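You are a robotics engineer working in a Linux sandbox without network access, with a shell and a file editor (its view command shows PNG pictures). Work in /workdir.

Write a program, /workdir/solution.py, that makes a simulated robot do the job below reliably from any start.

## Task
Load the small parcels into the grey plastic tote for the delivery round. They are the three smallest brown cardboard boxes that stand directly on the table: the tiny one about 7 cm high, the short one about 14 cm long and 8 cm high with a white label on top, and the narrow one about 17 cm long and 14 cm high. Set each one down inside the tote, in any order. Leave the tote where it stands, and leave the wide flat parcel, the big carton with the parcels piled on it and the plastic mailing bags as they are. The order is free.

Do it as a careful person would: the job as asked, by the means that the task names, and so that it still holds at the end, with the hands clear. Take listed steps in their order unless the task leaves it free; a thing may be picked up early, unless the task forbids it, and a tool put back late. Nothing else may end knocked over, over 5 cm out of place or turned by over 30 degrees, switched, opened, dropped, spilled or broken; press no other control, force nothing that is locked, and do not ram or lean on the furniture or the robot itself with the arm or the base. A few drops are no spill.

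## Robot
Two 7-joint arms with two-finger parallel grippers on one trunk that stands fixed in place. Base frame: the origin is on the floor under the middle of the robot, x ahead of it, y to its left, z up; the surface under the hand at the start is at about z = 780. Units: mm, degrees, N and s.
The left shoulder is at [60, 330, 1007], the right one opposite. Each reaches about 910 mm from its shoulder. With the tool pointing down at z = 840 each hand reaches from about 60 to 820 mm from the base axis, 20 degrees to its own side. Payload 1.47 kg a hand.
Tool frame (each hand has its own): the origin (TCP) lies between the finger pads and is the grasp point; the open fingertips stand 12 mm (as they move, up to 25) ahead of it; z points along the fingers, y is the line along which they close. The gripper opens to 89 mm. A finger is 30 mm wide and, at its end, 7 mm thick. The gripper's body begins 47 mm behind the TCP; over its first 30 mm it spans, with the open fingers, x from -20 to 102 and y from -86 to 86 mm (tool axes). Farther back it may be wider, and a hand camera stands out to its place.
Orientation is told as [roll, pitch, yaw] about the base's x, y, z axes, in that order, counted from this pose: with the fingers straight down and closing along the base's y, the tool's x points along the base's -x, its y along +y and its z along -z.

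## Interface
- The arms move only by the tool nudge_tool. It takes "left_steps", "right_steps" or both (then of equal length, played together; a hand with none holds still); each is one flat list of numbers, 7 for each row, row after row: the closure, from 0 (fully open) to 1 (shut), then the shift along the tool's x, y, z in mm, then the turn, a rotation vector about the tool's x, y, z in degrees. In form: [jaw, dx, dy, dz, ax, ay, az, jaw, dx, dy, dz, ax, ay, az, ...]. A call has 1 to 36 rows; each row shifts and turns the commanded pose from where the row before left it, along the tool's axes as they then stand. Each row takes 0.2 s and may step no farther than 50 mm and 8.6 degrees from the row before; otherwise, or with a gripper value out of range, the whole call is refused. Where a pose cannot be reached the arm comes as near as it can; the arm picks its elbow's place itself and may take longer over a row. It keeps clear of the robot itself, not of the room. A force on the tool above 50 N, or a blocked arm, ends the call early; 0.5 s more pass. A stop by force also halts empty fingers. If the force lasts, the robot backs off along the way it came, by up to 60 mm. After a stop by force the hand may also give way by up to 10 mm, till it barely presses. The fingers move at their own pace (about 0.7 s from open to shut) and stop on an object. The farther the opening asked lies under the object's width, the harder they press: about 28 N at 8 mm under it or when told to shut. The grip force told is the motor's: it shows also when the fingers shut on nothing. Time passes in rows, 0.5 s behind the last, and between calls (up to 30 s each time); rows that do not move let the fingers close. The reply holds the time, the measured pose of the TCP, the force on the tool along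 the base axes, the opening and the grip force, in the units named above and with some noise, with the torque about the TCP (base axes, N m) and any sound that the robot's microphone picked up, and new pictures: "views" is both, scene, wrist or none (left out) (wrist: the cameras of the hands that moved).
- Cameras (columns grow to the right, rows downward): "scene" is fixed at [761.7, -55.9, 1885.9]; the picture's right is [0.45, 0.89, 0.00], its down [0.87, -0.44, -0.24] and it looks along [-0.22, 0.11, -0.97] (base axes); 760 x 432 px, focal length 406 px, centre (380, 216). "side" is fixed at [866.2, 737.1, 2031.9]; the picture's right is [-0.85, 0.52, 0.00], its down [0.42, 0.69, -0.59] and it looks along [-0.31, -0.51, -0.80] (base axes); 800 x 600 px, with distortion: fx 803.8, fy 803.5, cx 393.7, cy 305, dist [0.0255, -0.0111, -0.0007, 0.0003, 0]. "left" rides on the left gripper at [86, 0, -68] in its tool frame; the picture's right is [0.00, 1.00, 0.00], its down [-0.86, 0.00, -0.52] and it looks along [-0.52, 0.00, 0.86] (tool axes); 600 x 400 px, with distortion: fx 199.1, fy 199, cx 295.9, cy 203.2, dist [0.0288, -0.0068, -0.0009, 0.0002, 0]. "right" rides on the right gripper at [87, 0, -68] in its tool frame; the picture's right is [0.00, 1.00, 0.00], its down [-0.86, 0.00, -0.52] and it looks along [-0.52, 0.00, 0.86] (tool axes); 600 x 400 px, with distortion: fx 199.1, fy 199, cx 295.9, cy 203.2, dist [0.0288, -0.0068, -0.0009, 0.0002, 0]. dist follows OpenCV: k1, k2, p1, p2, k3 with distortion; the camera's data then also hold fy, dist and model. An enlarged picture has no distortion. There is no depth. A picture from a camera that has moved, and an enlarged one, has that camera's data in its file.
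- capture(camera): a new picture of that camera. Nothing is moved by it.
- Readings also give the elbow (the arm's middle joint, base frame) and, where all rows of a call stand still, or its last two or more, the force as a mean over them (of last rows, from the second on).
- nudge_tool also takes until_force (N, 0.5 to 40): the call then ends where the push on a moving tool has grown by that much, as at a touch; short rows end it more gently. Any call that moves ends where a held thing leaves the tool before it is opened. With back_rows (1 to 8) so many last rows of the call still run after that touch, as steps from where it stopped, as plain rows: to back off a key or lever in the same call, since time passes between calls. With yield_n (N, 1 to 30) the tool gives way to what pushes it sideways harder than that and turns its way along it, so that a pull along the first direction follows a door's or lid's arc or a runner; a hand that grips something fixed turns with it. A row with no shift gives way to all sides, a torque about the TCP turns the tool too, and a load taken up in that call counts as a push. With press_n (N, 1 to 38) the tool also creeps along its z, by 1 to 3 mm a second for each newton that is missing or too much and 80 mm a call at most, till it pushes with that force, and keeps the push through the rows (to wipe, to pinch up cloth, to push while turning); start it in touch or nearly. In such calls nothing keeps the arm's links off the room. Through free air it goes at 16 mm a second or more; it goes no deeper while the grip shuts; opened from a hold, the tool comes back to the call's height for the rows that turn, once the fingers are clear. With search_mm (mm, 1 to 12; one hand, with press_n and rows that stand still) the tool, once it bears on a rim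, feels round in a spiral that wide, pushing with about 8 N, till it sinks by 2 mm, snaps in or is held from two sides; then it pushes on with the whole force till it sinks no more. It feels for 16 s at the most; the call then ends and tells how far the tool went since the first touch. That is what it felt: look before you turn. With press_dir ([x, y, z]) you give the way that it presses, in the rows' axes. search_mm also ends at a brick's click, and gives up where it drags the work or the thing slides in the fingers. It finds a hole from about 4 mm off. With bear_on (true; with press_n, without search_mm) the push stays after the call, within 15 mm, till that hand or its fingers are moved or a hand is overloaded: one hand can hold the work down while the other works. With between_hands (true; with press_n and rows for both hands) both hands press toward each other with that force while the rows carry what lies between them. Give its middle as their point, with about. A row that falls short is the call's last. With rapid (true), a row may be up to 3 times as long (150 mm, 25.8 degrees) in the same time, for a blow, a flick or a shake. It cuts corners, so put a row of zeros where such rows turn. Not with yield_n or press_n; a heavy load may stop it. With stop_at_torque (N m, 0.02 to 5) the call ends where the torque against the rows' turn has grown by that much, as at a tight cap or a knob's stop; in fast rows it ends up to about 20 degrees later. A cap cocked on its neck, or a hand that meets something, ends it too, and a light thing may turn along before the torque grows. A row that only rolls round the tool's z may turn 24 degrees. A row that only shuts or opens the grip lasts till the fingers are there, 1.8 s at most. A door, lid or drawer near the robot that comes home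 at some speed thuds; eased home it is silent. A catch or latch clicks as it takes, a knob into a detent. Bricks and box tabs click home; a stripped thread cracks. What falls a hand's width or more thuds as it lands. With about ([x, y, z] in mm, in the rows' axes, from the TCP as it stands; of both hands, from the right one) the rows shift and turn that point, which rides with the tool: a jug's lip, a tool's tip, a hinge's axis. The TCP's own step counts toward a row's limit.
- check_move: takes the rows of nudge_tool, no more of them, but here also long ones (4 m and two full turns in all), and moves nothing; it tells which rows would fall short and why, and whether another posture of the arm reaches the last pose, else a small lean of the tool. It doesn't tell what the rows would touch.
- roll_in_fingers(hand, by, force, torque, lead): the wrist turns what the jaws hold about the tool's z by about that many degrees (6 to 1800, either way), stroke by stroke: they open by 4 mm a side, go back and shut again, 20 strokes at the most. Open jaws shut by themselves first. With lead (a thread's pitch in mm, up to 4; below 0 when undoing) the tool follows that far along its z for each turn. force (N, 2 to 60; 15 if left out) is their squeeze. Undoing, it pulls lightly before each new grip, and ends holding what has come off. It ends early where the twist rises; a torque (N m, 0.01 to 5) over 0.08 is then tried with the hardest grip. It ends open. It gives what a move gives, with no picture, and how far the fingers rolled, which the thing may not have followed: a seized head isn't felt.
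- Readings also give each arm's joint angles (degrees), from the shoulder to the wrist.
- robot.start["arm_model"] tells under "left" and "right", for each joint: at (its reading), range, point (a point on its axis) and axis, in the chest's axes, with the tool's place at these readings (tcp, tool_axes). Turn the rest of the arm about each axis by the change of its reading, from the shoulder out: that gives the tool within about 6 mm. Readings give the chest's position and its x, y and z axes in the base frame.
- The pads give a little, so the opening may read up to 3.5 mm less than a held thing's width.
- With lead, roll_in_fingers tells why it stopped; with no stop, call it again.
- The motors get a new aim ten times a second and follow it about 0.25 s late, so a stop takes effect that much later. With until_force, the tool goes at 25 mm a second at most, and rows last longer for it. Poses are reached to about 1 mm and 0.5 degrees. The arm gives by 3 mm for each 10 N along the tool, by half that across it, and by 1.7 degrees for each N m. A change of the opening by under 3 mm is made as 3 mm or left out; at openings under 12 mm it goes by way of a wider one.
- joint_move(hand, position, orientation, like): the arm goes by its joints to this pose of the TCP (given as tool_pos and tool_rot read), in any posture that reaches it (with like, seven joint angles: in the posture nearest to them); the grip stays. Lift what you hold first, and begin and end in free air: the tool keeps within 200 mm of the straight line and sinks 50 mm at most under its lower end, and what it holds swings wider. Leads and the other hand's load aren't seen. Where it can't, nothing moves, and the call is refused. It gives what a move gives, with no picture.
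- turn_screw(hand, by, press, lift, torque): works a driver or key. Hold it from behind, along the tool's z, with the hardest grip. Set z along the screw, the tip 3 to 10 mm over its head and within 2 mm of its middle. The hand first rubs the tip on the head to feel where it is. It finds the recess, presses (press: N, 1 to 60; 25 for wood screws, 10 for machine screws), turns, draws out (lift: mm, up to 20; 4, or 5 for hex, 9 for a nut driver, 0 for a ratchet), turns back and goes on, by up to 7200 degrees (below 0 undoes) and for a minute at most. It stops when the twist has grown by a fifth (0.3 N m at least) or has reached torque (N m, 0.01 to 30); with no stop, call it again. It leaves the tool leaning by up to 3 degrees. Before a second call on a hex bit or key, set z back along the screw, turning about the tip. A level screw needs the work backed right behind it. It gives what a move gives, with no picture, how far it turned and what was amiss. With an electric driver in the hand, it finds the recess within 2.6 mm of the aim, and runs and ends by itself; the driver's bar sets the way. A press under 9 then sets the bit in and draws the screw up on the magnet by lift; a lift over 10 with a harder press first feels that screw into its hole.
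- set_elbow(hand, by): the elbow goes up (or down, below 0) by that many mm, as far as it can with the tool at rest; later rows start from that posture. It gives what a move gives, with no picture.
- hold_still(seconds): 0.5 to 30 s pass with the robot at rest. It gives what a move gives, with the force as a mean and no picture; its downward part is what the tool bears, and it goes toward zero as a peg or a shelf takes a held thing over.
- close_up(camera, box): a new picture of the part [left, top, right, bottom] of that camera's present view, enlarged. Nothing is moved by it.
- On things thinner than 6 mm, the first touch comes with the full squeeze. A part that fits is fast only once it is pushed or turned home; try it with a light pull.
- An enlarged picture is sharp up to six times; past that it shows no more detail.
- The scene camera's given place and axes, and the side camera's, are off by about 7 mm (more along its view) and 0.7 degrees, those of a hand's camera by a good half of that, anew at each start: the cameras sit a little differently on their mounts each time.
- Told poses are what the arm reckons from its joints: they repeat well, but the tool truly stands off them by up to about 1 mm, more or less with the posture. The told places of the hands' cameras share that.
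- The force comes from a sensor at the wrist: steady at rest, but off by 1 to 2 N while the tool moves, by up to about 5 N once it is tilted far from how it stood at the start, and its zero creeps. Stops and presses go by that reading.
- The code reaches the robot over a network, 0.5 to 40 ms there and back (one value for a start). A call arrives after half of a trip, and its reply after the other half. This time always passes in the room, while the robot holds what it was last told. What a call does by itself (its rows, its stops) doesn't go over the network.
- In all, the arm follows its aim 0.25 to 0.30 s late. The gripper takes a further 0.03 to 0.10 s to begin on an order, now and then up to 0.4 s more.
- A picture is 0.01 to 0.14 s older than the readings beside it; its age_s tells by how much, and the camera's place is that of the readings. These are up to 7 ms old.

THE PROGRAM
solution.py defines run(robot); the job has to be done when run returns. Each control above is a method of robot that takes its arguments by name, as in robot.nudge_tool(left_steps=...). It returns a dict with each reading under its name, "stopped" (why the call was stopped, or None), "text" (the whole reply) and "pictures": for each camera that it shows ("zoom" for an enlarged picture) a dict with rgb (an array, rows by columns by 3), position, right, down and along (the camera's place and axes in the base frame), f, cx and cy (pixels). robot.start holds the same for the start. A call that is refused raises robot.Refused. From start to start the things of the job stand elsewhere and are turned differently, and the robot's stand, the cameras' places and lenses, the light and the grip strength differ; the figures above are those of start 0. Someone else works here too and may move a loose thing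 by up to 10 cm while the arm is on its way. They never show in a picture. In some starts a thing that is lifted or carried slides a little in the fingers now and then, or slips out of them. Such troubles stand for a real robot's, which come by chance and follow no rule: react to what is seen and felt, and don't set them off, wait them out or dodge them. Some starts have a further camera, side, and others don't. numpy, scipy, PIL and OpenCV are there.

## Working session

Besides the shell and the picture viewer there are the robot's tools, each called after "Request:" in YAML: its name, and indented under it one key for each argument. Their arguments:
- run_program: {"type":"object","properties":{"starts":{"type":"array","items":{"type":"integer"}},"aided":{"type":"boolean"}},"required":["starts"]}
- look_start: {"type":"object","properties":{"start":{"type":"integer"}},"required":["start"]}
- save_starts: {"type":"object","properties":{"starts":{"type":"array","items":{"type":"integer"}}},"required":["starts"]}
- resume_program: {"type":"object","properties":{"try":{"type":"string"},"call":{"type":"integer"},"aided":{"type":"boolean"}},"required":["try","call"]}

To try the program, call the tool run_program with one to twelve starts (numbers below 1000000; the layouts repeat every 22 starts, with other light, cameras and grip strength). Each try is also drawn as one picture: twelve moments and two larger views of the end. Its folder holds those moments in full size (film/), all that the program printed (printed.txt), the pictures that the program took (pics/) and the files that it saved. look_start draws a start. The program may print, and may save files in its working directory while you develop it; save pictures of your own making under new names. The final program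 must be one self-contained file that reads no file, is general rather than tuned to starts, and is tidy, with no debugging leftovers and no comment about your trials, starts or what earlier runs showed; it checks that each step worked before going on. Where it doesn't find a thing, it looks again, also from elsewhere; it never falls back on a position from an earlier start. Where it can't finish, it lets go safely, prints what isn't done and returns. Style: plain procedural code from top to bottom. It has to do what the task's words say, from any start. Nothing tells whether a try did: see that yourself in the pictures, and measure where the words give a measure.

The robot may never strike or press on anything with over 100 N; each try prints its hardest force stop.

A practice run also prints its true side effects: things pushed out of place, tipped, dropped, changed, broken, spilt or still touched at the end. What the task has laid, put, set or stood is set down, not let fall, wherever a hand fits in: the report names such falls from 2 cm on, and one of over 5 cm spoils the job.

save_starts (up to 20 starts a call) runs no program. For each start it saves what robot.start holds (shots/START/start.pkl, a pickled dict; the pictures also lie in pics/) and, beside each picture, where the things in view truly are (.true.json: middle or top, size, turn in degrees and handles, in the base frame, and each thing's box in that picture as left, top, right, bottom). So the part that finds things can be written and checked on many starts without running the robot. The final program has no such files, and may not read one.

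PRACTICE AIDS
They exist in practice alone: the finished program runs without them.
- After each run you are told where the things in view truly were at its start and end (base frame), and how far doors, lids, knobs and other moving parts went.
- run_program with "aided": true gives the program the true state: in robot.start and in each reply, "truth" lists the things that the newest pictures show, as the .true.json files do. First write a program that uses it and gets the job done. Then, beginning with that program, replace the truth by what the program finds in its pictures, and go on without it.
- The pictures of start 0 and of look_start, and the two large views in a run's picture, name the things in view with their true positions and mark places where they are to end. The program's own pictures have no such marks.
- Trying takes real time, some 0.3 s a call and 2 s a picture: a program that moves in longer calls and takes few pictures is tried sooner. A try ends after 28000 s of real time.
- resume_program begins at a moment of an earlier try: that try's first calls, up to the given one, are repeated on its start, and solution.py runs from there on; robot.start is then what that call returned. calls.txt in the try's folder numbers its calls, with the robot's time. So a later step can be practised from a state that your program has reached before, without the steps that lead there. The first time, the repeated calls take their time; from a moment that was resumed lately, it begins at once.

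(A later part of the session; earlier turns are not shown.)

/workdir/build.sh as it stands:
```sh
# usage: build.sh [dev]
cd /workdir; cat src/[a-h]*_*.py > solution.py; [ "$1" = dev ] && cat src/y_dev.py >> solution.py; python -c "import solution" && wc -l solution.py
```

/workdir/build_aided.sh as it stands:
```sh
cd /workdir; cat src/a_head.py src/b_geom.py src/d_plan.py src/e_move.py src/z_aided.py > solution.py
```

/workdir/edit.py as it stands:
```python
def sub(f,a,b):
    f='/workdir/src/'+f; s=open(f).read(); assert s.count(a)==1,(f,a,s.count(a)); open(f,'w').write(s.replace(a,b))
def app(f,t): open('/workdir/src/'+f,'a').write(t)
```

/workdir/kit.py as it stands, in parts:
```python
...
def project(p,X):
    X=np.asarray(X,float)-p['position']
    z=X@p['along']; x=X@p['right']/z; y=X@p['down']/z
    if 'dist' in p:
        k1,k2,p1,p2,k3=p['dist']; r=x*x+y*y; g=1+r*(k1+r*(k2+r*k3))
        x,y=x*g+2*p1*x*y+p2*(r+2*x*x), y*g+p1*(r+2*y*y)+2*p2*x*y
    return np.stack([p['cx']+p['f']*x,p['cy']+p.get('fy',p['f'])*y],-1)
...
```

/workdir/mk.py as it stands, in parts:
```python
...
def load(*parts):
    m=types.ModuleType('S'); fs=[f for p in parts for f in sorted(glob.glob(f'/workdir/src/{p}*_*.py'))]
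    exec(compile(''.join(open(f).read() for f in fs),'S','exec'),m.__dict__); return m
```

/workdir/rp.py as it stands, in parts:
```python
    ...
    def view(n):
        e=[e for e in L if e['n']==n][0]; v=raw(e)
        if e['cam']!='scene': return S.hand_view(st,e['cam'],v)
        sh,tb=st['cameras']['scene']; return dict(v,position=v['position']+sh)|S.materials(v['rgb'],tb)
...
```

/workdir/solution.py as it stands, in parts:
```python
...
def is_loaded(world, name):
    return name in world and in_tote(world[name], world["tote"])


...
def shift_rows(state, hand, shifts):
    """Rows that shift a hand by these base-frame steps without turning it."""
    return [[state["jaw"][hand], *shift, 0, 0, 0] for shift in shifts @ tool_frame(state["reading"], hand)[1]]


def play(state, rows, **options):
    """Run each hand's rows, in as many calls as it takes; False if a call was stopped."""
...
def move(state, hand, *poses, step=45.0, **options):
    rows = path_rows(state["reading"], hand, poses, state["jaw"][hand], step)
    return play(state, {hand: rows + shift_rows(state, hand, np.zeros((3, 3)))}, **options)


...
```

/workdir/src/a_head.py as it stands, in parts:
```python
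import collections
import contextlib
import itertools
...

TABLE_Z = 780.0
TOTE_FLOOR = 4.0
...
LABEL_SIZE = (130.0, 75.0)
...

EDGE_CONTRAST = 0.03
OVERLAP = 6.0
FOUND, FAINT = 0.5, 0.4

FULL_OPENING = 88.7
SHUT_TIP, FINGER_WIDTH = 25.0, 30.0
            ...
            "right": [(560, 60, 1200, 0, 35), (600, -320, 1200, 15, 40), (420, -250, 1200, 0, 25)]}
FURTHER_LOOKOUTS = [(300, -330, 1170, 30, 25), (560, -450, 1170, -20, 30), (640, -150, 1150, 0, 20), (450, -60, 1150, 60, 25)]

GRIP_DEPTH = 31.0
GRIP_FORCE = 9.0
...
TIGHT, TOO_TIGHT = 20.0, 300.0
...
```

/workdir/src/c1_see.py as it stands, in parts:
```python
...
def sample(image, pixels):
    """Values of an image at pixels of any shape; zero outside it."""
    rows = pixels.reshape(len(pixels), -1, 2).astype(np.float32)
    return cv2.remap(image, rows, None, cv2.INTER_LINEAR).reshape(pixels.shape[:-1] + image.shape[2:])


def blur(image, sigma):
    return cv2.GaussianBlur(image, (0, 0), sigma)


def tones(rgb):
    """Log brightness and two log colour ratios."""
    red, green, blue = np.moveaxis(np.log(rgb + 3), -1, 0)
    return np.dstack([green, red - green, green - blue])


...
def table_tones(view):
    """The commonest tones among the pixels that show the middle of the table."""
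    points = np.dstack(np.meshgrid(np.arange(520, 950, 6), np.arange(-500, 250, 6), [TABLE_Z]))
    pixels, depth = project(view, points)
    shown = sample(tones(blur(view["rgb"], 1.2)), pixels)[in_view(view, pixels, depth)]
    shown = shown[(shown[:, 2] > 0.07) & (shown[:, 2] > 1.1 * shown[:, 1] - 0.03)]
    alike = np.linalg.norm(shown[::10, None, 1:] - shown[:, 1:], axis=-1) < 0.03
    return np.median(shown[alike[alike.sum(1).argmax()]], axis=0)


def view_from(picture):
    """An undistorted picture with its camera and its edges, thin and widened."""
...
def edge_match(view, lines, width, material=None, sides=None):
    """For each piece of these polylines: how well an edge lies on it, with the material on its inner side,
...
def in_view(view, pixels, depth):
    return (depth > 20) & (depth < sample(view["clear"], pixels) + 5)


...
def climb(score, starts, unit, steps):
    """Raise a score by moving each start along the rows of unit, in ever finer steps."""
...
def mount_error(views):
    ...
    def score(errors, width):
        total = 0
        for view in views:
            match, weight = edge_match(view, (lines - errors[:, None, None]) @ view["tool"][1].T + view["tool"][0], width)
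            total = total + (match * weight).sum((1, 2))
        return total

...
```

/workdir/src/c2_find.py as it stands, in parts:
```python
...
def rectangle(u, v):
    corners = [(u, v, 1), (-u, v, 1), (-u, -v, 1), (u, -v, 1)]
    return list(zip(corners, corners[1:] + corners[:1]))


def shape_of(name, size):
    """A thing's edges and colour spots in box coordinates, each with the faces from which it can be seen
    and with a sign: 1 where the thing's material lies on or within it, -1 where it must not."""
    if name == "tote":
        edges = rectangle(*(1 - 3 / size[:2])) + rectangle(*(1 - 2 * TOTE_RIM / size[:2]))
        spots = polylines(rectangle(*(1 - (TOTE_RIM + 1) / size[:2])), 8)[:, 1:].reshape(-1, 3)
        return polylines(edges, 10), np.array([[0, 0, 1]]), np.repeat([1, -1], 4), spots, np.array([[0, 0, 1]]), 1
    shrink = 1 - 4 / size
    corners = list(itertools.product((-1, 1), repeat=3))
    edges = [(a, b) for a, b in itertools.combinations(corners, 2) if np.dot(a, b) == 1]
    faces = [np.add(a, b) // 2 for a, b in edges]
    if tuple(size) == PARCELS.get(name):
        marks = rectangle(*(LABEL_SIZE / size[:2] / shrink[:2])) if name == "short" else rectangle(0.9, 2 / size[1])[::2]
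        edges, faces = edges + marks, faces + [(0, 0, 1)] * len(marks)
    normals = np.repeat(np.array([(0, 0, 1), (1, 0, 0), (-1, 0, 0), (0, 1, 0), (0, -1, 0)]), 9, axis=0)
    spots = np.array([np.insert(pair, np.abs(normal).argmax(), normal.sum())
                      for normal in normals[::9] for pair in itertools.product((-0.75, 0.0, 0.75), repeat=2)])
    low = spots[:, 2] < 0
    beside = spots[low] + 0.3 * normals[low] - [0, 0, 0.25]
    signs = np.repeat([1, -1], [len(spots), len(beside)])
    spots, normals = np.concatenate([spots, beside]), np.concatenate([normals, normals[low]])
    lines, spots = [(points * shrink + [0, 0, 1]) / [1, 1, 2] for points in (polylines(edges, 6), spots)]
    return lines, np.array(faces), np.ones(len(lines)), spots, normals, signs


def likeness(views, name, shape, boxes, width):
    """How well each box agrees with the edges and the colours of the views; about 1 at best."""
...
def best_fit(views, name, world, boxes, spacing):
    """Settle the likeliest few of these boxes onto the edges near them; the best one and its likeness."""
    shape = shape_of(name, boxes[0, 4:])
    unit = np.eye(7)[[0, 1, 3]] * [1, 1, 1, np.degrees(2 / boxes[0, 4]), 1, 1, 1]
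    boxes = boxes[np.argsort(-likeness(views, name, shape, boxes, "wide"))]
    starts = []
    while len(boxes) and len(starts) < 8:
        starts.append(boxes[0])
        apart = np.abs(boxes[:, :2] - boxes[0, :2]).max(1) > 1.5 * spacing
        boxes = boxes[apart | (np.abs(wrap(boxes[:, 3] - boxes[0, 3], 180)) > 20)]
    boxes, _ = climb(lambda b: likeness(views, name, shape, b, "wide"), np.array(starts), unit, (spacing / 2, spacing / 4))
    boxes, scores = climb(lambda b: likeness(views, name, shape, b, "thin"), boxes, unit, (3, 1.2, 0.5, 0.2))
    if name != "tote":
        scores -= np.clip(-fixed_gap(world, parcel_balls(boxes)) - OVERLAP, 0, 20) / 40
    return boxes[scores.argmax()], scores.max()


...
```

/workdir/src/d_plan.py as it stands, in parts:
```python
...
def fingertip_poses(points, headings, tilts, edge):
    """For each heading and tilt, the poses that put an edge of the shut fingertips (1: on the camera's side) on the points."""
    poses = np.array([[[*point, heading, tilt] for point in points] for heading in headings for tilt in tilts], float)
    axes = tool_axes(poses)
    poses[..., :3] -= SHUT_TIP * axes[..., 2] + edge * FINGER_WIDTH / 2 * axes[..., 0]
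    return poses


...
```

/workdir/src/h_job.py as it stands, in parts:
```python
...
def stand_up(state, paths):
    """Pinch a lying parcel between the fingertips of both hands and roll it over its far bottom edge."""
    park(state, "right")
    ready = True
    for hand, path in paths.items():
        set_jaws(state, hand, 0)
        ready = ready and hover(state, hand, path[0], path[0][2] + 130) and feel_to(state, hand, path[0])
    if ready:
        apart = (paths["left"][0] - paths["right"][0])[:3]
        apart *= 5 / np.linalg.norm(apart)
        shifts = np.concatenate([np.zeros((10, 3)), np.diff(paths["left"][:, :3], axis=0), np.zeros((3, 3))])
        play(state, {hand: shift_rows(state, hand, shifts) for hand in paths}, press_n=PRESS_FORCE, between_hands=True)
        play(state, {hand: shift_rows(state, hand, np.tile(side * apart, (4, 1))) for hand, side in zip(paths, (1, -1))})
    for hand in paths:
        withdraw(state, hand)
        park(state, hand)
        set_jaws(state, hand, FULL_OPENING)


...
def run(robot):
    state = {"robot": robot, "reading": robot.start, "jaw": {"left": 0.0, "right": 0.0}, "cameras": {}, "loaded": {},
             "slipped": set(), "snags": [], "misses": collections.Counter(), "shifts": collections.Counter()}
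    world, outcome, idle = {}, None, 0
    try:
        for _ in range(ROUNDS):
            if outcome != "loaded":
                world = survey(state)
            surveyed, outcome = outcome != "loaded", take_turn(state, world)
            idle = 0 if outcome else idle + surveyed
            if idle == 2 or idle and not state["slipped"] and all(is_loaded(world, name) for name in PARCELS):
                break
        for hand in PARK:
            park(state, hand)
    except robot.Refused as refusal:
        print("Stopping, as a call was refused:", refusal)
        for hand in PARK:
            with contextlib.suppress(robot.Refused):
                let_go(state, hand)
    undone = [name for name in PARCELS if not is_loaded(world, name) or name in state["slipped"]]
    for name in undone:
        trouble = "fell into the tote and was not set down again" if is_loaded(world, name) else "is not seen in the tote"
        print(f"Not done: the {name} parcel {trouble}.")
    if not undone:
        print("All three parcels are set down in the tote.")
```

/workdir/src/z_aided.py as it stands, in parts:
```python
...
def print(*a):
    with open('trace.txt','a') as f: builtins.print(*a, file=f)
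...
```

```bash
cd /workdir && python - <<'E'
from edit import *
sub('a_head.py','import collections\n','''"""Load the three small parcels into the tote.

The hand cameras find the tote, the parcels and their neighbours by fitting boxes of the known sizes to edges and
colours. Each parcel is gripped across its width and lowered by touch onto a free spot in the tote. Whenever a step
goes otherwise than planned, everything is surveyed afresh; a parcel that cannot be gripped where it lies is first
slid clear or stood up. Lengths are in mm, angles in degrees and forces in N.
"""
import collections
''')
sub('a_head.py','''FURTHER_LOOKOUTS = [(300, -330, 1170, 30, 25), (560, -450, 1170, -20, 30), (640, -150, 1150, 0, 20), (450, -60, 1150, 60, 25)]''',
'''FURTHER_LOOKOUTS = [(300, -330, 1170, 30, 25), (560, -450, 1170, -20, 30), (640, -150, 1150, 0, 20),
                    (450, -60, 1150, 60, 25)]''')
sub('a_head.py','TABLE_Z = 780.0','# The things on the table; sizes are length, width, height.\nTABLE_Z = 780.0')
sub('a_head.py','EDGE_CONTRAST = 0.03','# Seeing: FOUND and FAINT are the likenesses of a sure and of a doubtful sighting.\nEDGE_CONTRAST = 0.03')
sub('a_head.py','FULL_OPENING = 88.7','# The robot.\nFULL_OPENING = 88.7')
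sub('a_head.py','GRIP_DEPTH = 31.0','# Handling: TIGHT and TOO_TIGHT are the planning costs of an awkward and of an unsafe move.\nGRIP_DEPTH = 31.0')
sub('c1_see.py','''            match, weight = edge_match(view, (lines - errors[:, None, None]) @ view["tool"][1].T + view["tool"][0], width)
''','''            position, axes = view["tool"]
            match, weight = edge_match(view, (lines - errors[:, None, None]) @ axes.T + position, width)
''')
sub('c2_find.py','''        marks = rectangle(*(LABEL_SIZE / size[:2] / shrink[:2])) if name == "short" else rectangle(0.9, 2 / size[1])[::2]
''','''        label, seam = rectangle(*(LABEL_SIZE / size[:2] / shrink[:2])), rectangle(0.9, 2 / size[1])[::2]
        marks = label if name == "short" else seam
''')
sub('c2_find.py','''    boxes, _ = climb(lambda b: likeness(views, name, shape, b, "wide"), np.array(starts), unit, (spacing / 2, spacing / 4))
''','''    steps = (spacing / 2, spacing / 4)
    boxes, _ = climb(lambda b: likeness(views, name, shape, b, "wide"), np.array(starts), unit, steps)
''')
sub('d_plan.py','''the poses that put an edge of the shut fingertips (1: on the camera's side) on the points."""''','''the poses that put an edge of the shut fingertips (1: the one on the camera's side)
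    on the points."""''')
sub('h_job.py','''        play(state, {hand: shift_rows(state, hand, np.tile(side * apart, (4, 1))) for hand, side in zip(paths, (1, -1))})
''','''        play(state, {hand: shift_rows(state, hand, np.tile(side * apart, (4, 1)))
                     for hand, side in (("left", 1), ("right", -1))})
''')
sub('h_job.py','''        trouble = "fell into the tote and was not set down again" if is_loaded(world, name) else "is not seen in the tote"
''','''        trouble = "fell into the tote instead of being set down" if is_loaded(world, name) else "is not in the tote"
''')
E
./build.sh; awk 'length>120{print FILENAME": "FNR": "$0}' solution.py; cat rp.py kit.py mk.py | head -150
```

```text
1175 solution.py
from kit import *
import kit,mk,re,ast
def replay(d,S):
    """views of a dev run, keyed by call number"""
    L=pickle.load(open(f'{d}/log.pkl','rb'))
    fs=[f for f in sorted(glob.glob(f"{d}/pics/*.png")) if '/000_' not in f]
    for e,f in zip(L,fs): e['file']=f
    st={'cameras':{}}
    def raw(e):
        p=dict(e['pic']); p['rgb']=cv2.imread(e['file'])[:,:,::-1].copy(); v=S.view_from(p)
        if e['cam']!='scene': v=dict(v,tool=S.tool_frame(e['reading'],e['cam']),opening=e['reading'][e['cam']+'_width'])
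        return v
    for h,k in (('left',2),('right',3)):
        V=[raw(e) for e in [e for e in L if e['cam']==h][:k]]; st['cameras'][h]=S.mount_error(V),S.table_tones(V[0])
    T=open(d+'/trace.txt').read()
    tote=np.array(ast.literal_eval(re.search(r'SEARCH tote 5v (\[.*?\])',T)[1]))
    S.calibrate_scene(st,raw([e for e in L if e['cam']=='scene'][0]),tote)
    def view(n):
        e=[e for e in L if e['n']==n][0]; v=raw(e)
        if e['cam']!='scene': return S.hand_view(st,e['cam'],v)
        sh,tb=st['cameras']['scene']; return dict(v,position=v['position']+sh)|S.materials(v['rgb'],tb)
    return view,T,tote
import numpy as np, json, glob, pickle, cv2
from scipy.spatial.transform import Rotation as Rot
R0=np.diag([-1.,1,-1])
def truth(s):
    T={}
    for f in glob.glob(f'/workdir/shots/{s}/pics/*.true.json'):
        for t in json.load(open(f))['things']: T[t['name']]=t
    return T
def start(s): return pickle.load(open(f'/workdir/shots/{s}/start.pkl','rb'))
def loadpic(f):
    p=json.load(open(f[:-4]+'.json')); p={k:(np.array(v) if isinstance(v,list) else v) for k,v in p.items()}
    p['rgb']=cv2.imread(f)[:,:,::-1].copy(); return p
def project(p,X):
    X=np.asarray(X,float)-p['position']
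    z=X@p['along']; x=X@p['right']/z; y=X@p['down']/z
    if 'dist' in p:
        k1,k2,p1,p2,k3=p['dist']; r=x*x+y*y; g=1+r*(k1+r*(k2+r*k3))
        x,y=x*g+2*p1*x*y+p2*(r+2*x*x), y*g+p1*(r+2*y*y)+2*p2*x*y
    return np.stack([p['cx']+p['f']*x,p['cy']+p.get('fy',p['f'])*y],-1)
def ray(p,uv):
    K=np.array([[p['f'],0,p['cx']],[0,p.get('fy',p['f']),p['cy']],[0,0,1.]])
    n=cv2.undistortPoints(np.array(uv,float).reshape(-1,1,2),K,np.array(p.get('dist',np.zeros(5)),float)).reshape(-1,2)
    return n[:,:1]*p['right']+n[:,1:]*p['down']+p['along']
def onplane(p,uv,z):
    d=ray(p,uv); return p['position']+d*((z-p['position'][2])/d[:,2:])
def corners(c,size,yaw):
    s=np.array([[x,y,z] for z in(-1,1) for x,y in((-1,-1),(1,-1),(1,1),(-1,1))])*np.array(size)/2
    return s@Rot.from_euler('z',yaw,degrees=True).as_matrix().T+c
E12=[(0,1),(1,2),(2,3),(3,0),(4,5),(5,6),(6,7),(7,4),(0,4),(1,5),(2,6),(3,7)]
def drawbox(im,p,c,size,yaw,col=(0,255,0),k=1):
    C=corners(np.array(c),size,yaw)
    for a,b in E12:
        P=C[a]+np.linspace(0,1,12)[:,None]*(C[b]-C[a])
        if ((P-p['position'])@p['along']).min()<10: continue
        uv=(project(p,P)+.5)*k-.5
        cv2.polylines(im,[np.round(uv*16).astype(np.int32)],False,col,1,cv2.LINE_AA,4)
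def fk(m,q):
    q=np.atleast_2d(q); n=len(q)
    R=np.tile(np.eye(3),(n,1,1)); t=np.tile([0,0,1007.],(n,1)); P=[];A=[]
    for j in range(7):
        a=np.array(m['axis'][j]);a/=np.linalg.norm(a);p=np.array(m['point'][j])
        P.append(R@p+t);A.append(R@a)
        Rj=Rot.from_rotvec(np.radians(q[:,j]-m['at'][j])[:,None]*a).as_matrix()
        t=t+np.einsum('nij,nj->ni',R,p-Rj@p); R=R@Rj
    return R@np.array(m['tcp'])+t, R@np.array(m['tool_axes']).T, np.stack(P,1), np.stack(A,1)
def ik(m,p,R,q,it=60):
    q=np.array(q,float); lo,hi=np.array(m['range']).T
    for i in range(it):
        t,Rt,P,A=fk(m,q)
        e=np.hstack([(p-t)/300,Rot.from_matrix(R@Rt.transpose(0,2,1)).as_rotvec()])
        J=np.concatenate([np.cross(A,t[:,None]-P)/300,A],2).transpose(0,2,1)
        dq=np.einsum('nji,nj->ni',J,np.linalg.solve(J@J.transpose(0,2,1)+1e-3*np.eye(6),e[...,None])[...,0])
        dq*=np.minimum(1,0.3/(np.abs(dq).max(1,keepdims=True)+1e-9))
        q=np.clip(q+np.degrees(dq),lo+2,hi-2)
    return q,np.linalg.norm(e,axis=1)*300,P
def runlog(d):
    L=pickle.load(open(f'{d}/log.pkl','rb'))
    for e in L:
        f=glob.glob(f"{d}/pics/{e['n']:03d}_*.png")
        e['pic']['rgb']=cv2.imread(f[0])[:,:,::-1].copy()
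    return L
def grid(ims,n,size=(600,400)):
    ims=[cv2.resize(i,size,interpolation=cv2.INTER_AREA) for i in ims]
    while len(ims)%n: ims.append(ims[0]*0)
    return np.vstack([np.hstack(ims[i:i+n]) for i in range(0,len(ims),n)])
def runlog(d):
    L=pickle.load(open(f'{d}/log.pkl','rb'))
    fs=[f for f in sorted(glob.glob(f"{d}/pics/*.png")) if '/000_' not in f]
    for e,f in zip(L,fs):
        if 'rgb' not in e['pic']: e['pic']['rgb']=cv2.imread(f)[:,:,::-1].copy()
    return L
NAMES={"tiny parcel":"tiny","short parcel":"short","narrow parcel":"narrow","tote box":"tote","wide flat parcel":"flat"}
def tbox(t):
    a,b,h=t['size']; c=t['centre']
    return np.array([c[0],c[1],c[2]-h/2,t['yaw']+(90 if b>a else 0),max(a,b),min(a,b),h],float)
def tworld(T):
    w={n:tbox(T[k]) for k,n in NAMES.items() if k in T}
    if 'flat' in w:
        c,s=np.cos(np.radians(64)),np.sin(np.radians(64))
        w['carton']=np.array([w['flat'][0]+102+c*172.5+s*130,w['flat'][1]+161+s*172.5-c*130,780,64,345,260,205])
    return w
RUNS=[f'runs/007_start{s}' for s in (2,3,4,5,6,7,9)]+['runs/006_start0']+[f'runs/008_start{s}' for s in (8,10,11,12,13,14,15,16,18,19,20,21)]
_runlog=runlog
def runlog(d):
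    L=_runlog(d); s=int(d.split('start')[-1]); fl=None
    for e in L[::-1]:
        fl=e['truth'].get('wide flat parcel',fl)
    for s2 in (s,s+22,s%22):
        if fl is None and glob.glob(f'/workdir/shots/{s2}'): fl=truth(s2).get('wide flat parcel')
    for e in L:
        if fl: e['truth'].setdefault('wide flat parcel',fl)
    return L
def views_of(S,L):
    """all hand views of a log, calibrated"""
    out=[]
    for h in('left','right'):
        V=[]
        for e in L:
            if e['cam']==h and not e['zoom']:
                v=S.view_from(e['pic']); v['tool']=S.tool_frame(e['reading'],h); v['e']=e; v['tag']=e['tag']; v['hand']=h; v['width']=e['reading'][h+'_width']; V.append(v)
        W=[v for v in V if v['width']>88 and v['tag'][:4] in('surv','high','afte')][:4]
        if not W: continue
        E=S.mount_error(W)
        for v in V: v['position']=v['position']+v['tool'][1]@E; S.hide_hand(v,v['width'])
        T=S.table_tones(([v for v in V if v['tag'] in('survey2','surveyL')]+V)[0])
        for v in V: v.update(S.materials(v['rgb'],T)); v['T']=T
        out+=V
    return sorted(out,key=lambda v:v['e']['n'])

def drawb(im,S,v,b,col,k=1):
    U=np.array([[x,y,z] for z in(0,1) for x,y in((-1,-1),(1,-1),(1,1),(-1,1))],float); uv,d=S.project(v,S.box_points(b,U))
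    for a,c in E12:
        if min(d[a],d[c])>20: cv2.line(im,tuple(np.round(((uv[a]+.5)*k-.5)*16).astype(int).tolist()),tuple(np.round(((uv[c]+.5)*k-.5)*16).astype(int).tolist()),col,1,cv2.LINE_AA,4)
import sys,types,glob
def load(*parts):
    m=types.ModuleType('S'); fs=[f for p in parts for f in sorted(glob.glob(f'/workdir/src/{p}*_*.py'))]
    exec(compile(''.join(open(f).read() for f in fs),'S','exec'),m.__dict__); return m
```

```bash
cd /workdir && cat > c15.py <<'E'
from kit import *
import mk,os
S=mk.load('a','b','c')
rows=[]
for d in sorted(glob.glob('runs/01[0-9]_start*')):
    if not os.path.exists(d+'/log.pkl'): continue
    try: L=pickle.load(open(f'{d}/log.pkl','rb'))
    except Exception: continue
    fs=[f for f in sorted(glob.glob(f"{d}/pics/*.png")) if '/000_' not in f]
    for cam in('left','right','scene'):
        es=[(e,f) for e,f in zip(L,fs) if e['cam']==cam]
        if not es: continue
        e,f=es[0]; p=dict(e['pic']); p['rgb']=cv2.imread(f)[:,:,::-1].copy()
        v=S.view_from(p); t=S.table_tones(v); rows.append((d[5:],cam,*t))
for cam in('left','right','scene'):
    A=np.array([r[2:] for r in rows if r[1]==cam]); m=A[:,2]-1.1*A[:,1]+0.03
    print(cam,len(A),'light',A[:,0].min().round(2),A[:,0].max().round(2),'red',A[:,1].min().round(2),A[:,1].max().round(2),'yellow',np.sort(A[:,2])[:4].round(2),A[:,2].max().round(2),'margin',np.sort(m)[:5].round(3))
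E
python c15.py
```

```text
left 90 light 4.21 5.1 red -0.01 0.24 yellow [0.1  0.11 0.12 0.13] 0.34 margin [0.067 0.07  0.071 0.077 0.081]
right 90 light 4.36 5.0 red -0.01 0.23 yellow [0.11 0.11 0.13 0.14] 0.29 margin [0.052 0.06  0.061 0.062 0.072]
scene 90 light 4.32 5.0 red 0.02 0.24 yellow [0.1  0.11 0.12 0.13] 0.3 margin [0.042 0.045 0.06  0.073 0.074]
```

```bash
cd /workdir && cat > c16.py <<'E'
from kit import *
import mk,os
S=mk.load('a','b','c')
out=[]
for d in sorted(glob.glob('runs/01[0-9]_start*')):
    if not os.path.exists(d+'/log.pkl'): continue
    try: L=pickle.load(open(f'{d}/log.pkl','rb'))
    except Exception: continue
    fs=[f for f in sorted(glob.glob(f"{d}/pics/*.png")) if '/000_' not in f]
    for cam in('left','right','scene'):
        es=[(e,f) for e,f in zip(L,fs) if e['cam']==cam]
        if not es: continue
        e,f=es[0]; p=dict(e['pic']); p['rgb']=cv2.imread(f)[:,:,::-1].copy()
        v=S.view_from(p); t=S.table_tones(v)
        points = np.dstack(np.meshgrid(np.arange(520, 950, 6), np.arange(-500, 250, 6), [S.TABLE_Z]))
        pixels, depth = S.project(v, points)
        shown = S.sample(S.tones(S.blur(v["rgb"], 1.2)), pixels)[S.in_view(v, pixels, depth)]
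        out.append((d[5:],cam,t,shown))
pickle.dump(out,open('c16.pkl','wb'))
def mode(shown):
    alike = np.linalg.norm(shown[::10, None, 1:] - shown[:, 1:], axis=-1) < 0.03
    return np.median(shown[alike[alike.sum(1).argmax()]], axis=0),alike.sum(1).max()
for d,cam,t,sh in out:
    m,n=mode(sh)
    if np.abs(m-t)[1:].max()>0.015: print(d,cam,t.round(2),m.round(2),n,len(sh))
E
python c16.py
```

```text
(no output)
```

```bash
cd /workdir && cat > c17.py <<'E'
import pickle,numpy as np
out=pickle.load(open('c16.pkl','rb'))
R={}
for d,cam,t,sh in out:
    alike = np.linalg.norm(sh[::10, None, 1:] - sh[:, 1:], axis=-1) < 0.03
    n=alike.sum(1); far=np.linalg.norm(sh[::10,1:]-t[1:],axis=1)>0.05
    k=np.argmax(n*far)
    R.setdefault(cam,[]).append((round(n.max()/n[k],2),d,(sh[::10][k]-t).round(2).tolist()))
for cam in R: print(cam,sorted(R[cam])[:5],np.median([r[0] for r in R[cam]]))
E
python c17.py
```

```text
left [(np.float64(1.34), '013_start58', [-0.6299999952316284, 0.03999999910593033, 0.03999999910593033]), (np.float64(1.57), '015_start78', [-0.699999988079071, -0.09000000357627869, -0.20999999344348907]), (np.float64(1.68), '016_start96', [-0.05999999865889549, 0.029999999329447746, 0.03999999910593033]), (np.float64(1.73), '010_start45', [-0.23000000417232513, 0.03999999910593033, 0.03999999910593033]), (np.float64(1.83), '014_start62', [-0.17000000178813934, 0.05999999865889549, 0.05999999865889549])] 2.975
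right [(np.float64(1.49), '010_start45', [-0.699999988079071, 0.029999999329447746, 0.03999999910593033]), (np.float64(1.61), '017_start97', [-0.46000000834465027, -0.029999999329447746, -0.03999999910593033]), (np.float64(1.62), '014_start64', [0.17000000178813934, 0.029999999329447746, 0.03999999910593033]), (np.float64(1.69), '019_start132', [0.20000000298023224, 0.029999999329447746, 0.03999999910593033]), (np.float64(1.72), '015_start78', [-0.33000001311302185, -0.09000000357627869, -0.20000000298023224])] 2.6950000000000003
scene [(np.float64(1.19), '010_start47', [0.6200000047683716, -0.09000000357627869, -0.1899999976158142]), (np.float64(1.29), '015_start84', [-0.10000000149011612, -0.019999999552965164, -0.05000000074505806]), (np.float64(1.34), '013_start58', [-0.25999999046325684, 0.029999999329447746, 0.03999999910593033]), (np.float64(1.58), '014_start62', [-0.5199999809265137, 0.029999999329447746, 0.03999999910593033]), (np.float64(1.63), '018_start107', [-0.4099999964237213, 0.029999999329447746, 0.03999999910593033])] 3.225
```

```bash
cd /workdir && cat > c17.py <<'E'
import pickle,numpy as np
out=pickle.load(open('c16.pkl','rb'))
for pc in (15,20,25):
  R={};D=[]
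  for d,cam,t,sh in out:
    alike = np.linalg.norm(sh[::10, None, 1:] - sh[:, 1:], axis=-1) < 0.03
    y=sh[:,2]>np.percentile(sh[:,2],pc)
    n=(alike&y).sum(1); m=np.median(sh[alike[n.argmax()]],axis=0); D.append(m-t)
    far=np.linalg.norm(sh[::10,1:]-t[1:],axis=1)>0.08
    k=np.argmax(n*far)
    R.setdefault(cam,[]).append((float(round(n.max()/n[k],2)),d,(sh[::10][k]-t).astype(float).round(2).tolist()))
  D=np.array(D); print(pc,D.mean(0).round(4),np.abs(D).max(0).round(3),np.percentile(np.abs(D),95,axis=0).round(4))
  for cam in R: print('  ',cam,sorted(R[cam])[:3])
E
python c17.py
```

```text
15 [-0.0006  0.0001  0.0001] [0.024 0.005 0.006] [0.0077 0.001  0.0015]
   left [(1.74, '013_start58', [-0.26, 0.06, 0.06]), (1.83, '014_start62', [-0.17, 0.06, 0.06]), (2.08, '016_start96', [-0.37, 0.06, 0.06])]
   right [(2.31, '014_start62', [-0.2, 0.06, 0.06]), (2.32, '015_start78', [-0.33, -0.02, -0.08]), (2.48, '013_start58', [-0.55, 0.06, 0.06])]
   scene [(2.01, '015_start84', [-0.83, 0.05, 0.06]), (2.06, '010_start47', [-0.52, 0.05, 0.07]), (2.19, '013_start58', [-0.19, 0.06, 0.06])]
20 [-0.0027  0.0003  0.0005] [0.048 0.005 0.006] [0.0158 0.0017 0.0026]
   left [(1.7, '014_start62', [-0.17, 0.06, 0.06]), (1.74, '013_start58', [-0.26, 0.06, 0.06]), (2.08, '016_start96', [-0.37, 0.06, 0.06])]
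   right [(2.19, '014_start62', [-0.2, 0.06, 0.06]), (2.32, '015_start78', [-0.33, -0.02, -0.08]), (2.48, '013_start58', [-0.55, 0.06, 0.06])]
   scene [(2.01, '015_start84', [-0.83, 0.05, 0.06]), (2.06, '010_start47', [-0.52, 0.05, 0.07]), (2.14, '014_start62', [-0.64, 0.06, 0.05])]
25 [-0.0092  0.0012  0.0018] [0.075 0.008 0.01 ] [0.0363 0.0036 0.0051]
   left [(1.52, '014_start62', [-0.17, 0.06, 0.06]), (1.68, '013_start58', [-0.26, 0.06, 0.06]), (2.02, '016_start96', [-0.37, 0.06, 0.06])]
   right [(1.94, '014_start62', [-0.2, 0.06, 0.06]), (2.44, '013_start58', [-0.55, 0.06, 0.06]), (2.63, '010_start45', [-0.19, 0.05, 0.06])]
   scene [(2.01, '014_start62', [-0.64, 0.06, 0.05]), (2.01, '015_start84', [-0.83, 0.05, 0.06]), (2.06, '010_start47', [-0.52, 0.05, 0.07])]
```

```bash
cd /workdir && python - <<'E'
from edit import *
sub('c1_see.py','''    shown = shown[(shown[:, 2] > 0.07) & (shown[:, 2] > 1.1 * shown[:, 1] - 0.03)]
''','''    yellowish = shown[:, 2] > np.percentile(shown[:, 2], 15)
''')
sub('c1_see.py','alike[alike.sum(1).argmax()]','alike[(alike & yellowish).sum(1).argmax()]')
sub('c1_see.py','The commonest tones among the pixels that show the middle of the table.','The commonest tones among the pixels that show the middle of the table, the greyest ones left aside.')
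E
./build.sh; awk 'length>120{print FILENAME": "FNR": "$0}' solution.py; sed -n 1,55p solution.py; grep -n "open(\|pickle\|truth\|aided\|start [0-9]" solution.py
```

```text
1175 solution.py
"""Load the three small parcels into the tote.

The hand cameras find the tote, the parcels and their neighbours by fitting boxes of the known sizes to edges and
colours. Each parcel is gripped across its width and lowered by touch onto a free spot in the tote. Whenever a step
goes otherwise than planned, everything is surveyed afresh; a parcel that cannot be gripped where it lies is first
slid clear or stood up. Lengths are in mm, angles in degrees and forces in N.
"""
import collections
import contextlib
import itertools

import cv2
import numpy as np
from scipy.spatial.transform import Rotation

# The things on the table; sizes are length, width, height.
TABLE_Z = 780.0
TOTE_FLOOR = 4.0
TOTE_SIZE = (400.0, 300.0, 180.0)
TOTE_INSIDE = (365.0, 265.0)
TOTE_RIM = 12.5
PARCELS = {"tiny": (100.0, 68.0, 66.0), "short": (142.0, 83.0, 85.0), "narrow": (168.0, 80.0, 139.0)}
LABEL_SIZE = (130.0, 75.0)
FLAT_SIZE = (206.0, 146.0, 62.0)
CARTON_SIZE = (329.0, 240.0, 233.0)
PILE_HEIGHT = 500.0
TABLE_AREA = ((200.0, 1150.0), (-650.0, 450.0))
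TABLE_MIDDLE = (690.0, -20.0)

# Seeing: FOUND and FAINT are the likenesses of a sure and of a doubtful sighting.
EDGE_CONTRAST = 0.03
OVERLAP = 6.0
FOUND, FAINT = 0.5, 0.4

# The robot.
FULL_OPENING = 88.7
SHUT_TIP, FINGER_WIDTH = 25.0, 30.0
SHOULDER = {"left": np.array([60.0, 330.0, 1007.0]), "right": np.array([60.0, -330.0, 1007.0])}
WRIST_BACK, WRIST_OFFSET, WRIST_REACH = 247.0, 76.0, 638.0
TRAVEL_Z = 1120.0
TURN_RADIUS = 600.0
PARK = {"left": (330.0, 500.0, 1200.0, 30.0, 0.0), "right": (330.0, -600.0, 1200.0, -45.0, 0.0)}
PARK_JOINTS = {"left": [-10, -26, -15, 101, -7, 104, 6], "right": [5, -18, -38, 91, -11, 103, 11]}
LOOKOUTS = {"left": [(560, 170, 1200, -25, 35), (470, 60, 1200, -55, 25)],
            "right": [(560, 60, 1200, 0, 35), (600, -320, 1200, 15, 40), (420, -250, 1200, 0, 25)]}
FURTHER_LOOKOUTS = [(300, -330, 1170, 30, 25), (560, -450, 1170, -20, 30), (640, -150, 1150, 0, 20),
                    (450, -60, 1150, 60, 25)]

# Handling: TIGHT and TOO_TIGHT are the planning costs of an awkward and of an unsafe move.
GRIP_DEPTH = 31.0
GRIP_FORCE = 9.0
PRESS_FORCE = 12.0
RIM_CLEARANCE = 85.0
TIGHT, TOO_TIGHT = 20.0, 300.0
ROUNDS = 40
```

Request:
run_program:
  starts: [127]

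```text
start 127: the program ran to its end; ended at 258 s after 90 calls; force stops 0; side effects: none; picture: runs/020_start127/film.png
truly, at the start (base frame, mm): narrow parcel middle [614.0, 172.0, 849.0], turned -116.0 degrees; tote top [417.0, -143.0, 784.0], turned -88.0 degrees; short parcel middle [756.0, 5.0, 822.0], turned 54.0 degrees; tiny parcel middle [729.0, -173.0, 813.0], turned -131.0 degrees; tote box middle [417.0, -143.0, 870.0], turned -88.0 degrees; right elastic cord middle [426.0, 731.0, 744.0]
truly, at the end (base frame, mm): narrow parcel middle [454.0, -69.0, 853.0], turned -179.0 degrees; tote top [417.0, -143.0, 784.0], turned -88.0 degrees; short parcel middle [456.0, -215.0, 826.0], turned 91.0 degrees; tiny parcel middle [361.0, -109.0, 817.0], turned -179.0 degrees
All three parcels are set down in the tote.
```

```bash
cd /workdir && cp -r src bak/src_1800 && cp solution.py bak/solution_pure_1800.py
```

```text
(no output)
```

Request:
run_program:
  starts: [122,126,128,130,133,137,138,140,141,142,143,149]

```text
start 122: the program ran to its end; ended at 474 s after 158 calls; force stops 0; side effects: none; picture: runs/021_start122/film.png
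truly, at the start (base frame, mm): narrow parcel middle [621.0, 97.0, 849.0], turned -121.0 degrees; tote top [478.0, -280.0, 784.0], turned 96.0 degrees; short parcel middle [808.0, -53.0, 822.0], turned 82.0 degrees; tiny parcel middle [815.0, -231.0, 813.0], turned 5.0 degrees; tote box middle [478.0, -280.0, 870.0], turned 96.0 degrees; right elastic cord middle [476.0, 682.0, 744.0]
truly, at the end (base frame, mm): narrow parcel middle [519.0, -288.0, 853.0], turned -84.0 degrees; tote top [478.0, -280.0, 784.0], turned 96.0 degrees; short parcel middle [435.0, -199.0, 826.0], turned 95.0 degrees; tiny parcel middle [522.0, -371.0, 817.0], turned 5.0 degrees
All three parcels are set down in the tote.

start 126: the program ran to its end; ended at 260 s after 91 calls; force stops 0; side effects: none; picture: runs/021_start126/film.png
truly, at the start (base frame, mm): narrow parcel middle [650.0, 77.0, 849.0], turned -152.0 degrees; tote top [363.0, -159.0, 784.0], turned 88.0 degrees; short parcel middle [673.0, -222.0, 822.0], turned -84.0 degrees; tiny parcel middle [822.0, -198.0, 813.0], turned -111.0 degrees; tote box middle [363.0, -159.0, 870.0], turned 88.0 degrees
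truly, at the end (base frame, mm): narrow parcel middle [404.0, -92.0, 853.0], turned 177.0 degrees; tote top [363.0, -159.0, 784.0], turned 88.0 degrees; short parcel middle [361.0, -231.0, 826.0], turned -92.0 degrees; tiny parcel middle [299.0, -74.0, 817.0], turned -2.0 degrees
All three parcels are set down in the tote.

start 128: the program ran to its end; ended at 254 s after 91 calls; force stops 0; side effects: none; picture: runs/021_start128/film.png
truly, at the start (base frame, mm): narrow parcel middle [592.0, 31.0, 849.0], turned 103.0 degrees; tote top [350.0, -300.0, 784.0], turned -90.0 degrees; short parcel middle [628.0, -100.0, 822.0], turned -105.0 degrees; tiny parcel middle [712.0, -229.0, 813.0], turned -149.0 degrees; tote box middle [350.0, -300.0, 870.0], turned -90.0 degrees; mailing bag middle [597.0, -625.0, 795.0], turned -70.0 degrees; right elastic cord middle [376.0, 681.0, 744.0]; wide flat parcel middle [726.0, -385.0, 811.0], turned -98.0 degrees
truly, at the end (base frame, mm): narrow parcel middle [390.0, -370.0, 853.0], turned 0.0 degrees; tote top [350.0, -300.0, 784.0], turned -90.0 degrees; short parcel middle [314.0, -228.0, 826.0], turned -90.0 degrees; tiny parcel middle [292.0, -383.0, 817.0], turned -180.0 degrees
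All three parcels are set down in the tote.

start 130: the program ran to its end; ended at 261 s after 92 calls; force stops 0; side effects: none; picture: runs/021_start130/film.png
truly, at the start (base frame, mm): narrow parcel middle [655.0, 176.0, 849.0], turned -141.0 degrees; tote top [400.0, -200.0, 784.0], turned -90.0 degrees; short parcel middle [668.0, -132.0, 822.0], turned 82.0 degrees; tiny parcel middle [822.0, -98.0, 813.0], turned -111.0 degrees; tote box middle [400.0, -200.0, 870.0], turned -90.0 degrees; right elastic cord middle [426.0, 781.0, 744.0]
truly, at the end (base frame, mm): narrow parcel middle [364.0, -186.0, 853.0], turned -90.0 degrees; tote top [400.0, -200.0, 784.0], turned -90.0 degrees; short parcel middle [356.0, -283.0, 826.0], turned 91.0 degrees; tiny parcel middle [367.0, -79.0, 817.0], turned -90.0 degrees
All three parcels are set down in the tote.

start 133: the program ran to its end; ended at 346 s after 119 calls; force stops 0; side effects: none; picture: runs/021_start133/film.png
truly, at the start (base frame, mm): narrow parcel middle [581.0, 231.0, 849.0], turned -138.0 degrees; tote top [400.0, -200.0, 784.0], turned -90.0 degrees; short parcel middle [730.0, 10.0, 822.0], turned -101.0 degrees; tiny parcel middle [653.0, -120.0, 813.0], turned -169.0 degrees; tote box middle [400.0, -200.0, 870.0], turned -90.0 degrees; wide flat parcel middle [776.0, -285.0, 811.0], turned -98.0 degrees; mailing bag middle [647.0, -525.0, 795.0], turned -70.0 degrees; right elastic cord middle [426.0, 781.0, 744.0]
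truly, at the end (base frame, mm): narrow parcel middle [437.0, -125.0, 853.0], turned 180.0 degrees; tote top [400.0, -200.0, 784.0], turned -90.0 degrees; short parcel middle [398.0, -272.0, 826.0], turned -90.0 degrees; tiny parcel middle [340.0, -140.0, 817.0], turned 180.0 degrees
All three parcels are set down in the tote.

start 137: the program ran to its end; ended at 254 s after 90 calls; force stops 0; side effects: none; picture: runs/021_start137/film.png
truly, at the start (base frame, mm): narrow parcel middle [598.0, 156.0, 849.0], turned -48.0 degrees; tote top [400.0, -200.0, 784.0], turned -90.0 degrees; short parcel middle [655.0, -49.0, 822.0], turned -65.0 degrees; tiny parcel middle [822.0, -98.0, 813.0], turned -111.0 degrees; tote box middle [400.0, -200.0, 870.0], turned -90.0 degrees; right elastic cord middle [426.0, 781.0, 744.0]
truly, at the end (base frame, mm): narrow parcel middle [365.0, -186.0, 853.0], turned -91.0 degrees; tote top [400.0, -200.0, 784.0], turned -90.0 degrees; short parcel middle [413.0, -284.0, 826.0], turned -90.0 degrees; tiny parcel middle [381.0, -79.0, 817.0], turned -90.0 degrees
All three parcels are set down in the tote.

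start 138: the program ran to its end; ended at 337 s after 118 calls; force stops 0; side effects: none; picture: runs/021_start138/film.png
truly, at the start (base frame, mm): narrow parcel middle [600.0, 107.0, 849.0], turned -5.0 degrees; tote top [400.0, -250.0, 784.0], turned -90.0 degrees; short parcel middle [753.0, -143.0, 822.0], turned 172.0 degrees; tiny parcel middle [620.0, -178.0, 813.0], turned 177.0 degrees; tote box middle [400.0, -250.0, 870.0], turned -90.0 degrees; right elastic cord middle [426.0, 731.0, 744.0]; mailing bag middle [647.0, -575.0, 795.0], turned -70.0 degrees
truly, at the end (base frame, mm): narrow parcel middle [437.0, -164.0, 853.0], turned 1.0 degrees; tote top [400.0, -250.0, 784.0], turned -90.0 degrees; short parcel middle [426.0, -322.0, 826.0], turned 89.0 degrees; tiny parcel middle [328.0, -202.0, 817.0], turned -180.0 degrees
All three parcels are set down in the tote.

start 140: the program ran to its end; ended at 258 s after 90 calls; force stops 0; side effects: none; picture: runs/021_start140/film.png
truly, at the start (base frame, mm): narrow parcel middle [632.0, 76.0, 849.0], turned 179.0 degrees; tote top [371.0, -218.0, 784.0], turned 88.0 degrees; short parcel middle [739.0, -84.0, 822.0], turned 6.0 degrees; tiny parcel middle [620.0, -234.0, 813.0], turned -169.0 degrees; tote box middle [371.0, -218.0, 870.0], turned 88.0 degrees; wide flat parcel middle [726.0, -385.0, 811.0], turned -98.0 degrees; right elastic cord middle [376.0, 681.0, 744.0]; mailing bag middle [597.0, -625.0, 795.0], turned -70.0 degrees
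truly, at the end (base frame, mm): narrow parcel middle [396.0, -304.0, 853.0], turned 89.0 degrees; tote top [371.0, -218.0, 784.0], turned 88.0 degrees; short parcel middle [330.0, -135.0, 826.0], turned 89.0 degrees; tiny parcel middle [409.0, -219.0, 817.0], turned 179.0 degrees
All three parcels are set down in the tote.

start 141: the program ran to its end; ended at 402 s after 143 calls; force stops 0; side effects: none; picture: runs/021_start141/film.png
truly, at the start (base frame, mm): narrow parcel middle [564.0, 125.0, 849.0], turned 154.0 degrees; tote top [400.0, -250.0, 784.0], turned -90.0 degrees; short parcel middle [675.0, -102.0, 822.0], turned -74.0 degrees; tiny parcel middle [822.0, -148.0, 813.0], turned -111.0 degrees; tote box middle [400.0, -250.0, 870.0], turned -90.0 degrees; right elastic cord middle [426.0, 731.0, 744.0]
truly, at the end (base frame, mm): narrow parcel middle [412.0, -238.0, 853.0], turned 90.0 degrees; tote top [400.0, -250.0, 784.0], turned -90.0 degrees; short parcel middle [412.0, -334.0, 826.0], turned -90.0 degrees; tiny parcel middle [367.0, -130.0, 817.0], turned -90.0 degrees
All three parcels are set down in the tote.

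start 142: the program ran to its end; ended at 265 s after 91 calls; force stops 0; side effects: none; picture: runs/021_start142/film.png
truly, at the start (base frame, mm): narrow parcel middle [660.0, 137.0, 849.0], turned 57.0 degrees; tote top [365.0, -231.0, 784.0], turned 89.0 degrees; short parcel middle [739.0, -17.0, 822.0], turned 75.0 degrees; tiny parcel middle [711.0, -181.0, 813.0], turned 31.0 degrees; tote box middle [365.0, -231.0, 870.0], turned 89.0 degrees; right elastic cord middle [426.0, 731.0, 744.0]
truly, at the end (base frame, mm): narrow parcel middle [380.0, -147.0, 853.0], turned 89.0 degrees; tote top [365.0, -231.0, 784.0], turned 89.0 degrees; short parcel middle [402.0, -304.0, 826.0], turned -1.0 degrees; tiny parcel middle [294.0, -241.0, 817.0], turned -1.0 degrees
All three parcels are set down in the tote.

start 143: the program ran to its end; ended at 255 s after 91 calls; force stops 0; side effects: none; picture: runs/021_start143/film.png
truly, at the start (base frame, mm): narrow parcel middle [504.0, 121.0, 849.0], turned -42.0 degrees; tote top [381.0, -237.0, 784.0], turned 88.0 degrees; short parcel middle [722.0, 9.0, 822.0], turned -68.0 degrees; tiny parcel middle [669.0, -130.0, 813.0], turned 20.0 degrees; tote box middle [381.0, -237.0, 870.0], turned 88.0 degrees; mailing bag middle [647.0, -575.0, 795.0], turned -70.0 degrees; wide flat parcel middle [776.0, -335.0, 811.0], turned -98.0 degrees
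truly, at the end (base frame, mm): narrow parcel middle [419.0, -153.0, 853.0], turned -1.0 degrees; tote top [381.0, -237.0, 784.0], turned 88.0 degrees; short parcel middle [392.0, -309.0, 826.0], turned -91.0 degrees; tiny parcel middle [321.0, -176.0, 817.0], turned -1.0 degrees
All three parcels are set down in the tote.

start 149: the simulator could not run this start; take another
```

```bash
cd /workdir && ls runs/021_start122 && head -12 runs/021_start122/calls.txt | cut -c1-200 && for d in runs/021_start*; do echo "$d: $(wc -l < $d/calls.txt) calls; $(grep -ci 'left the tool\|thud\|slip' $d/calls.txt)"; done
```

```text
calls.txt
film
film.png
pics
printed.txt
solution.py
1 7.5 s nudge_tool
2 14.4 s nudge_tool
3 14.5 s capture
4 16.5 s nudge_tool
5 16.6 s capture
6 21.0 s nudge_tool
7 21.0 s capture
8 25.5 s nudge_tool
9 25.5 s capture
10 28.8 s nudge_tool
11 28.8 s capture
12 31.0 s nudge_tool
runs/021_start122: 158 calls; 0
runs/021_start126: 91 calls; 0
runs/021_start128: 91 calls; 0
runs/021_start130: 92 calls; 0
runs/021_start133: 119 calls; 0
runs/021_start137: 90 calls; 0
runs/021_start138: 118 calls; 0
runs/021_start140: 90 calls; 0
runs/021_start141: 143 calls; 0
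runs/021_start142: 91 calls; 0
runs/021_start143: 91 calls; 0
```

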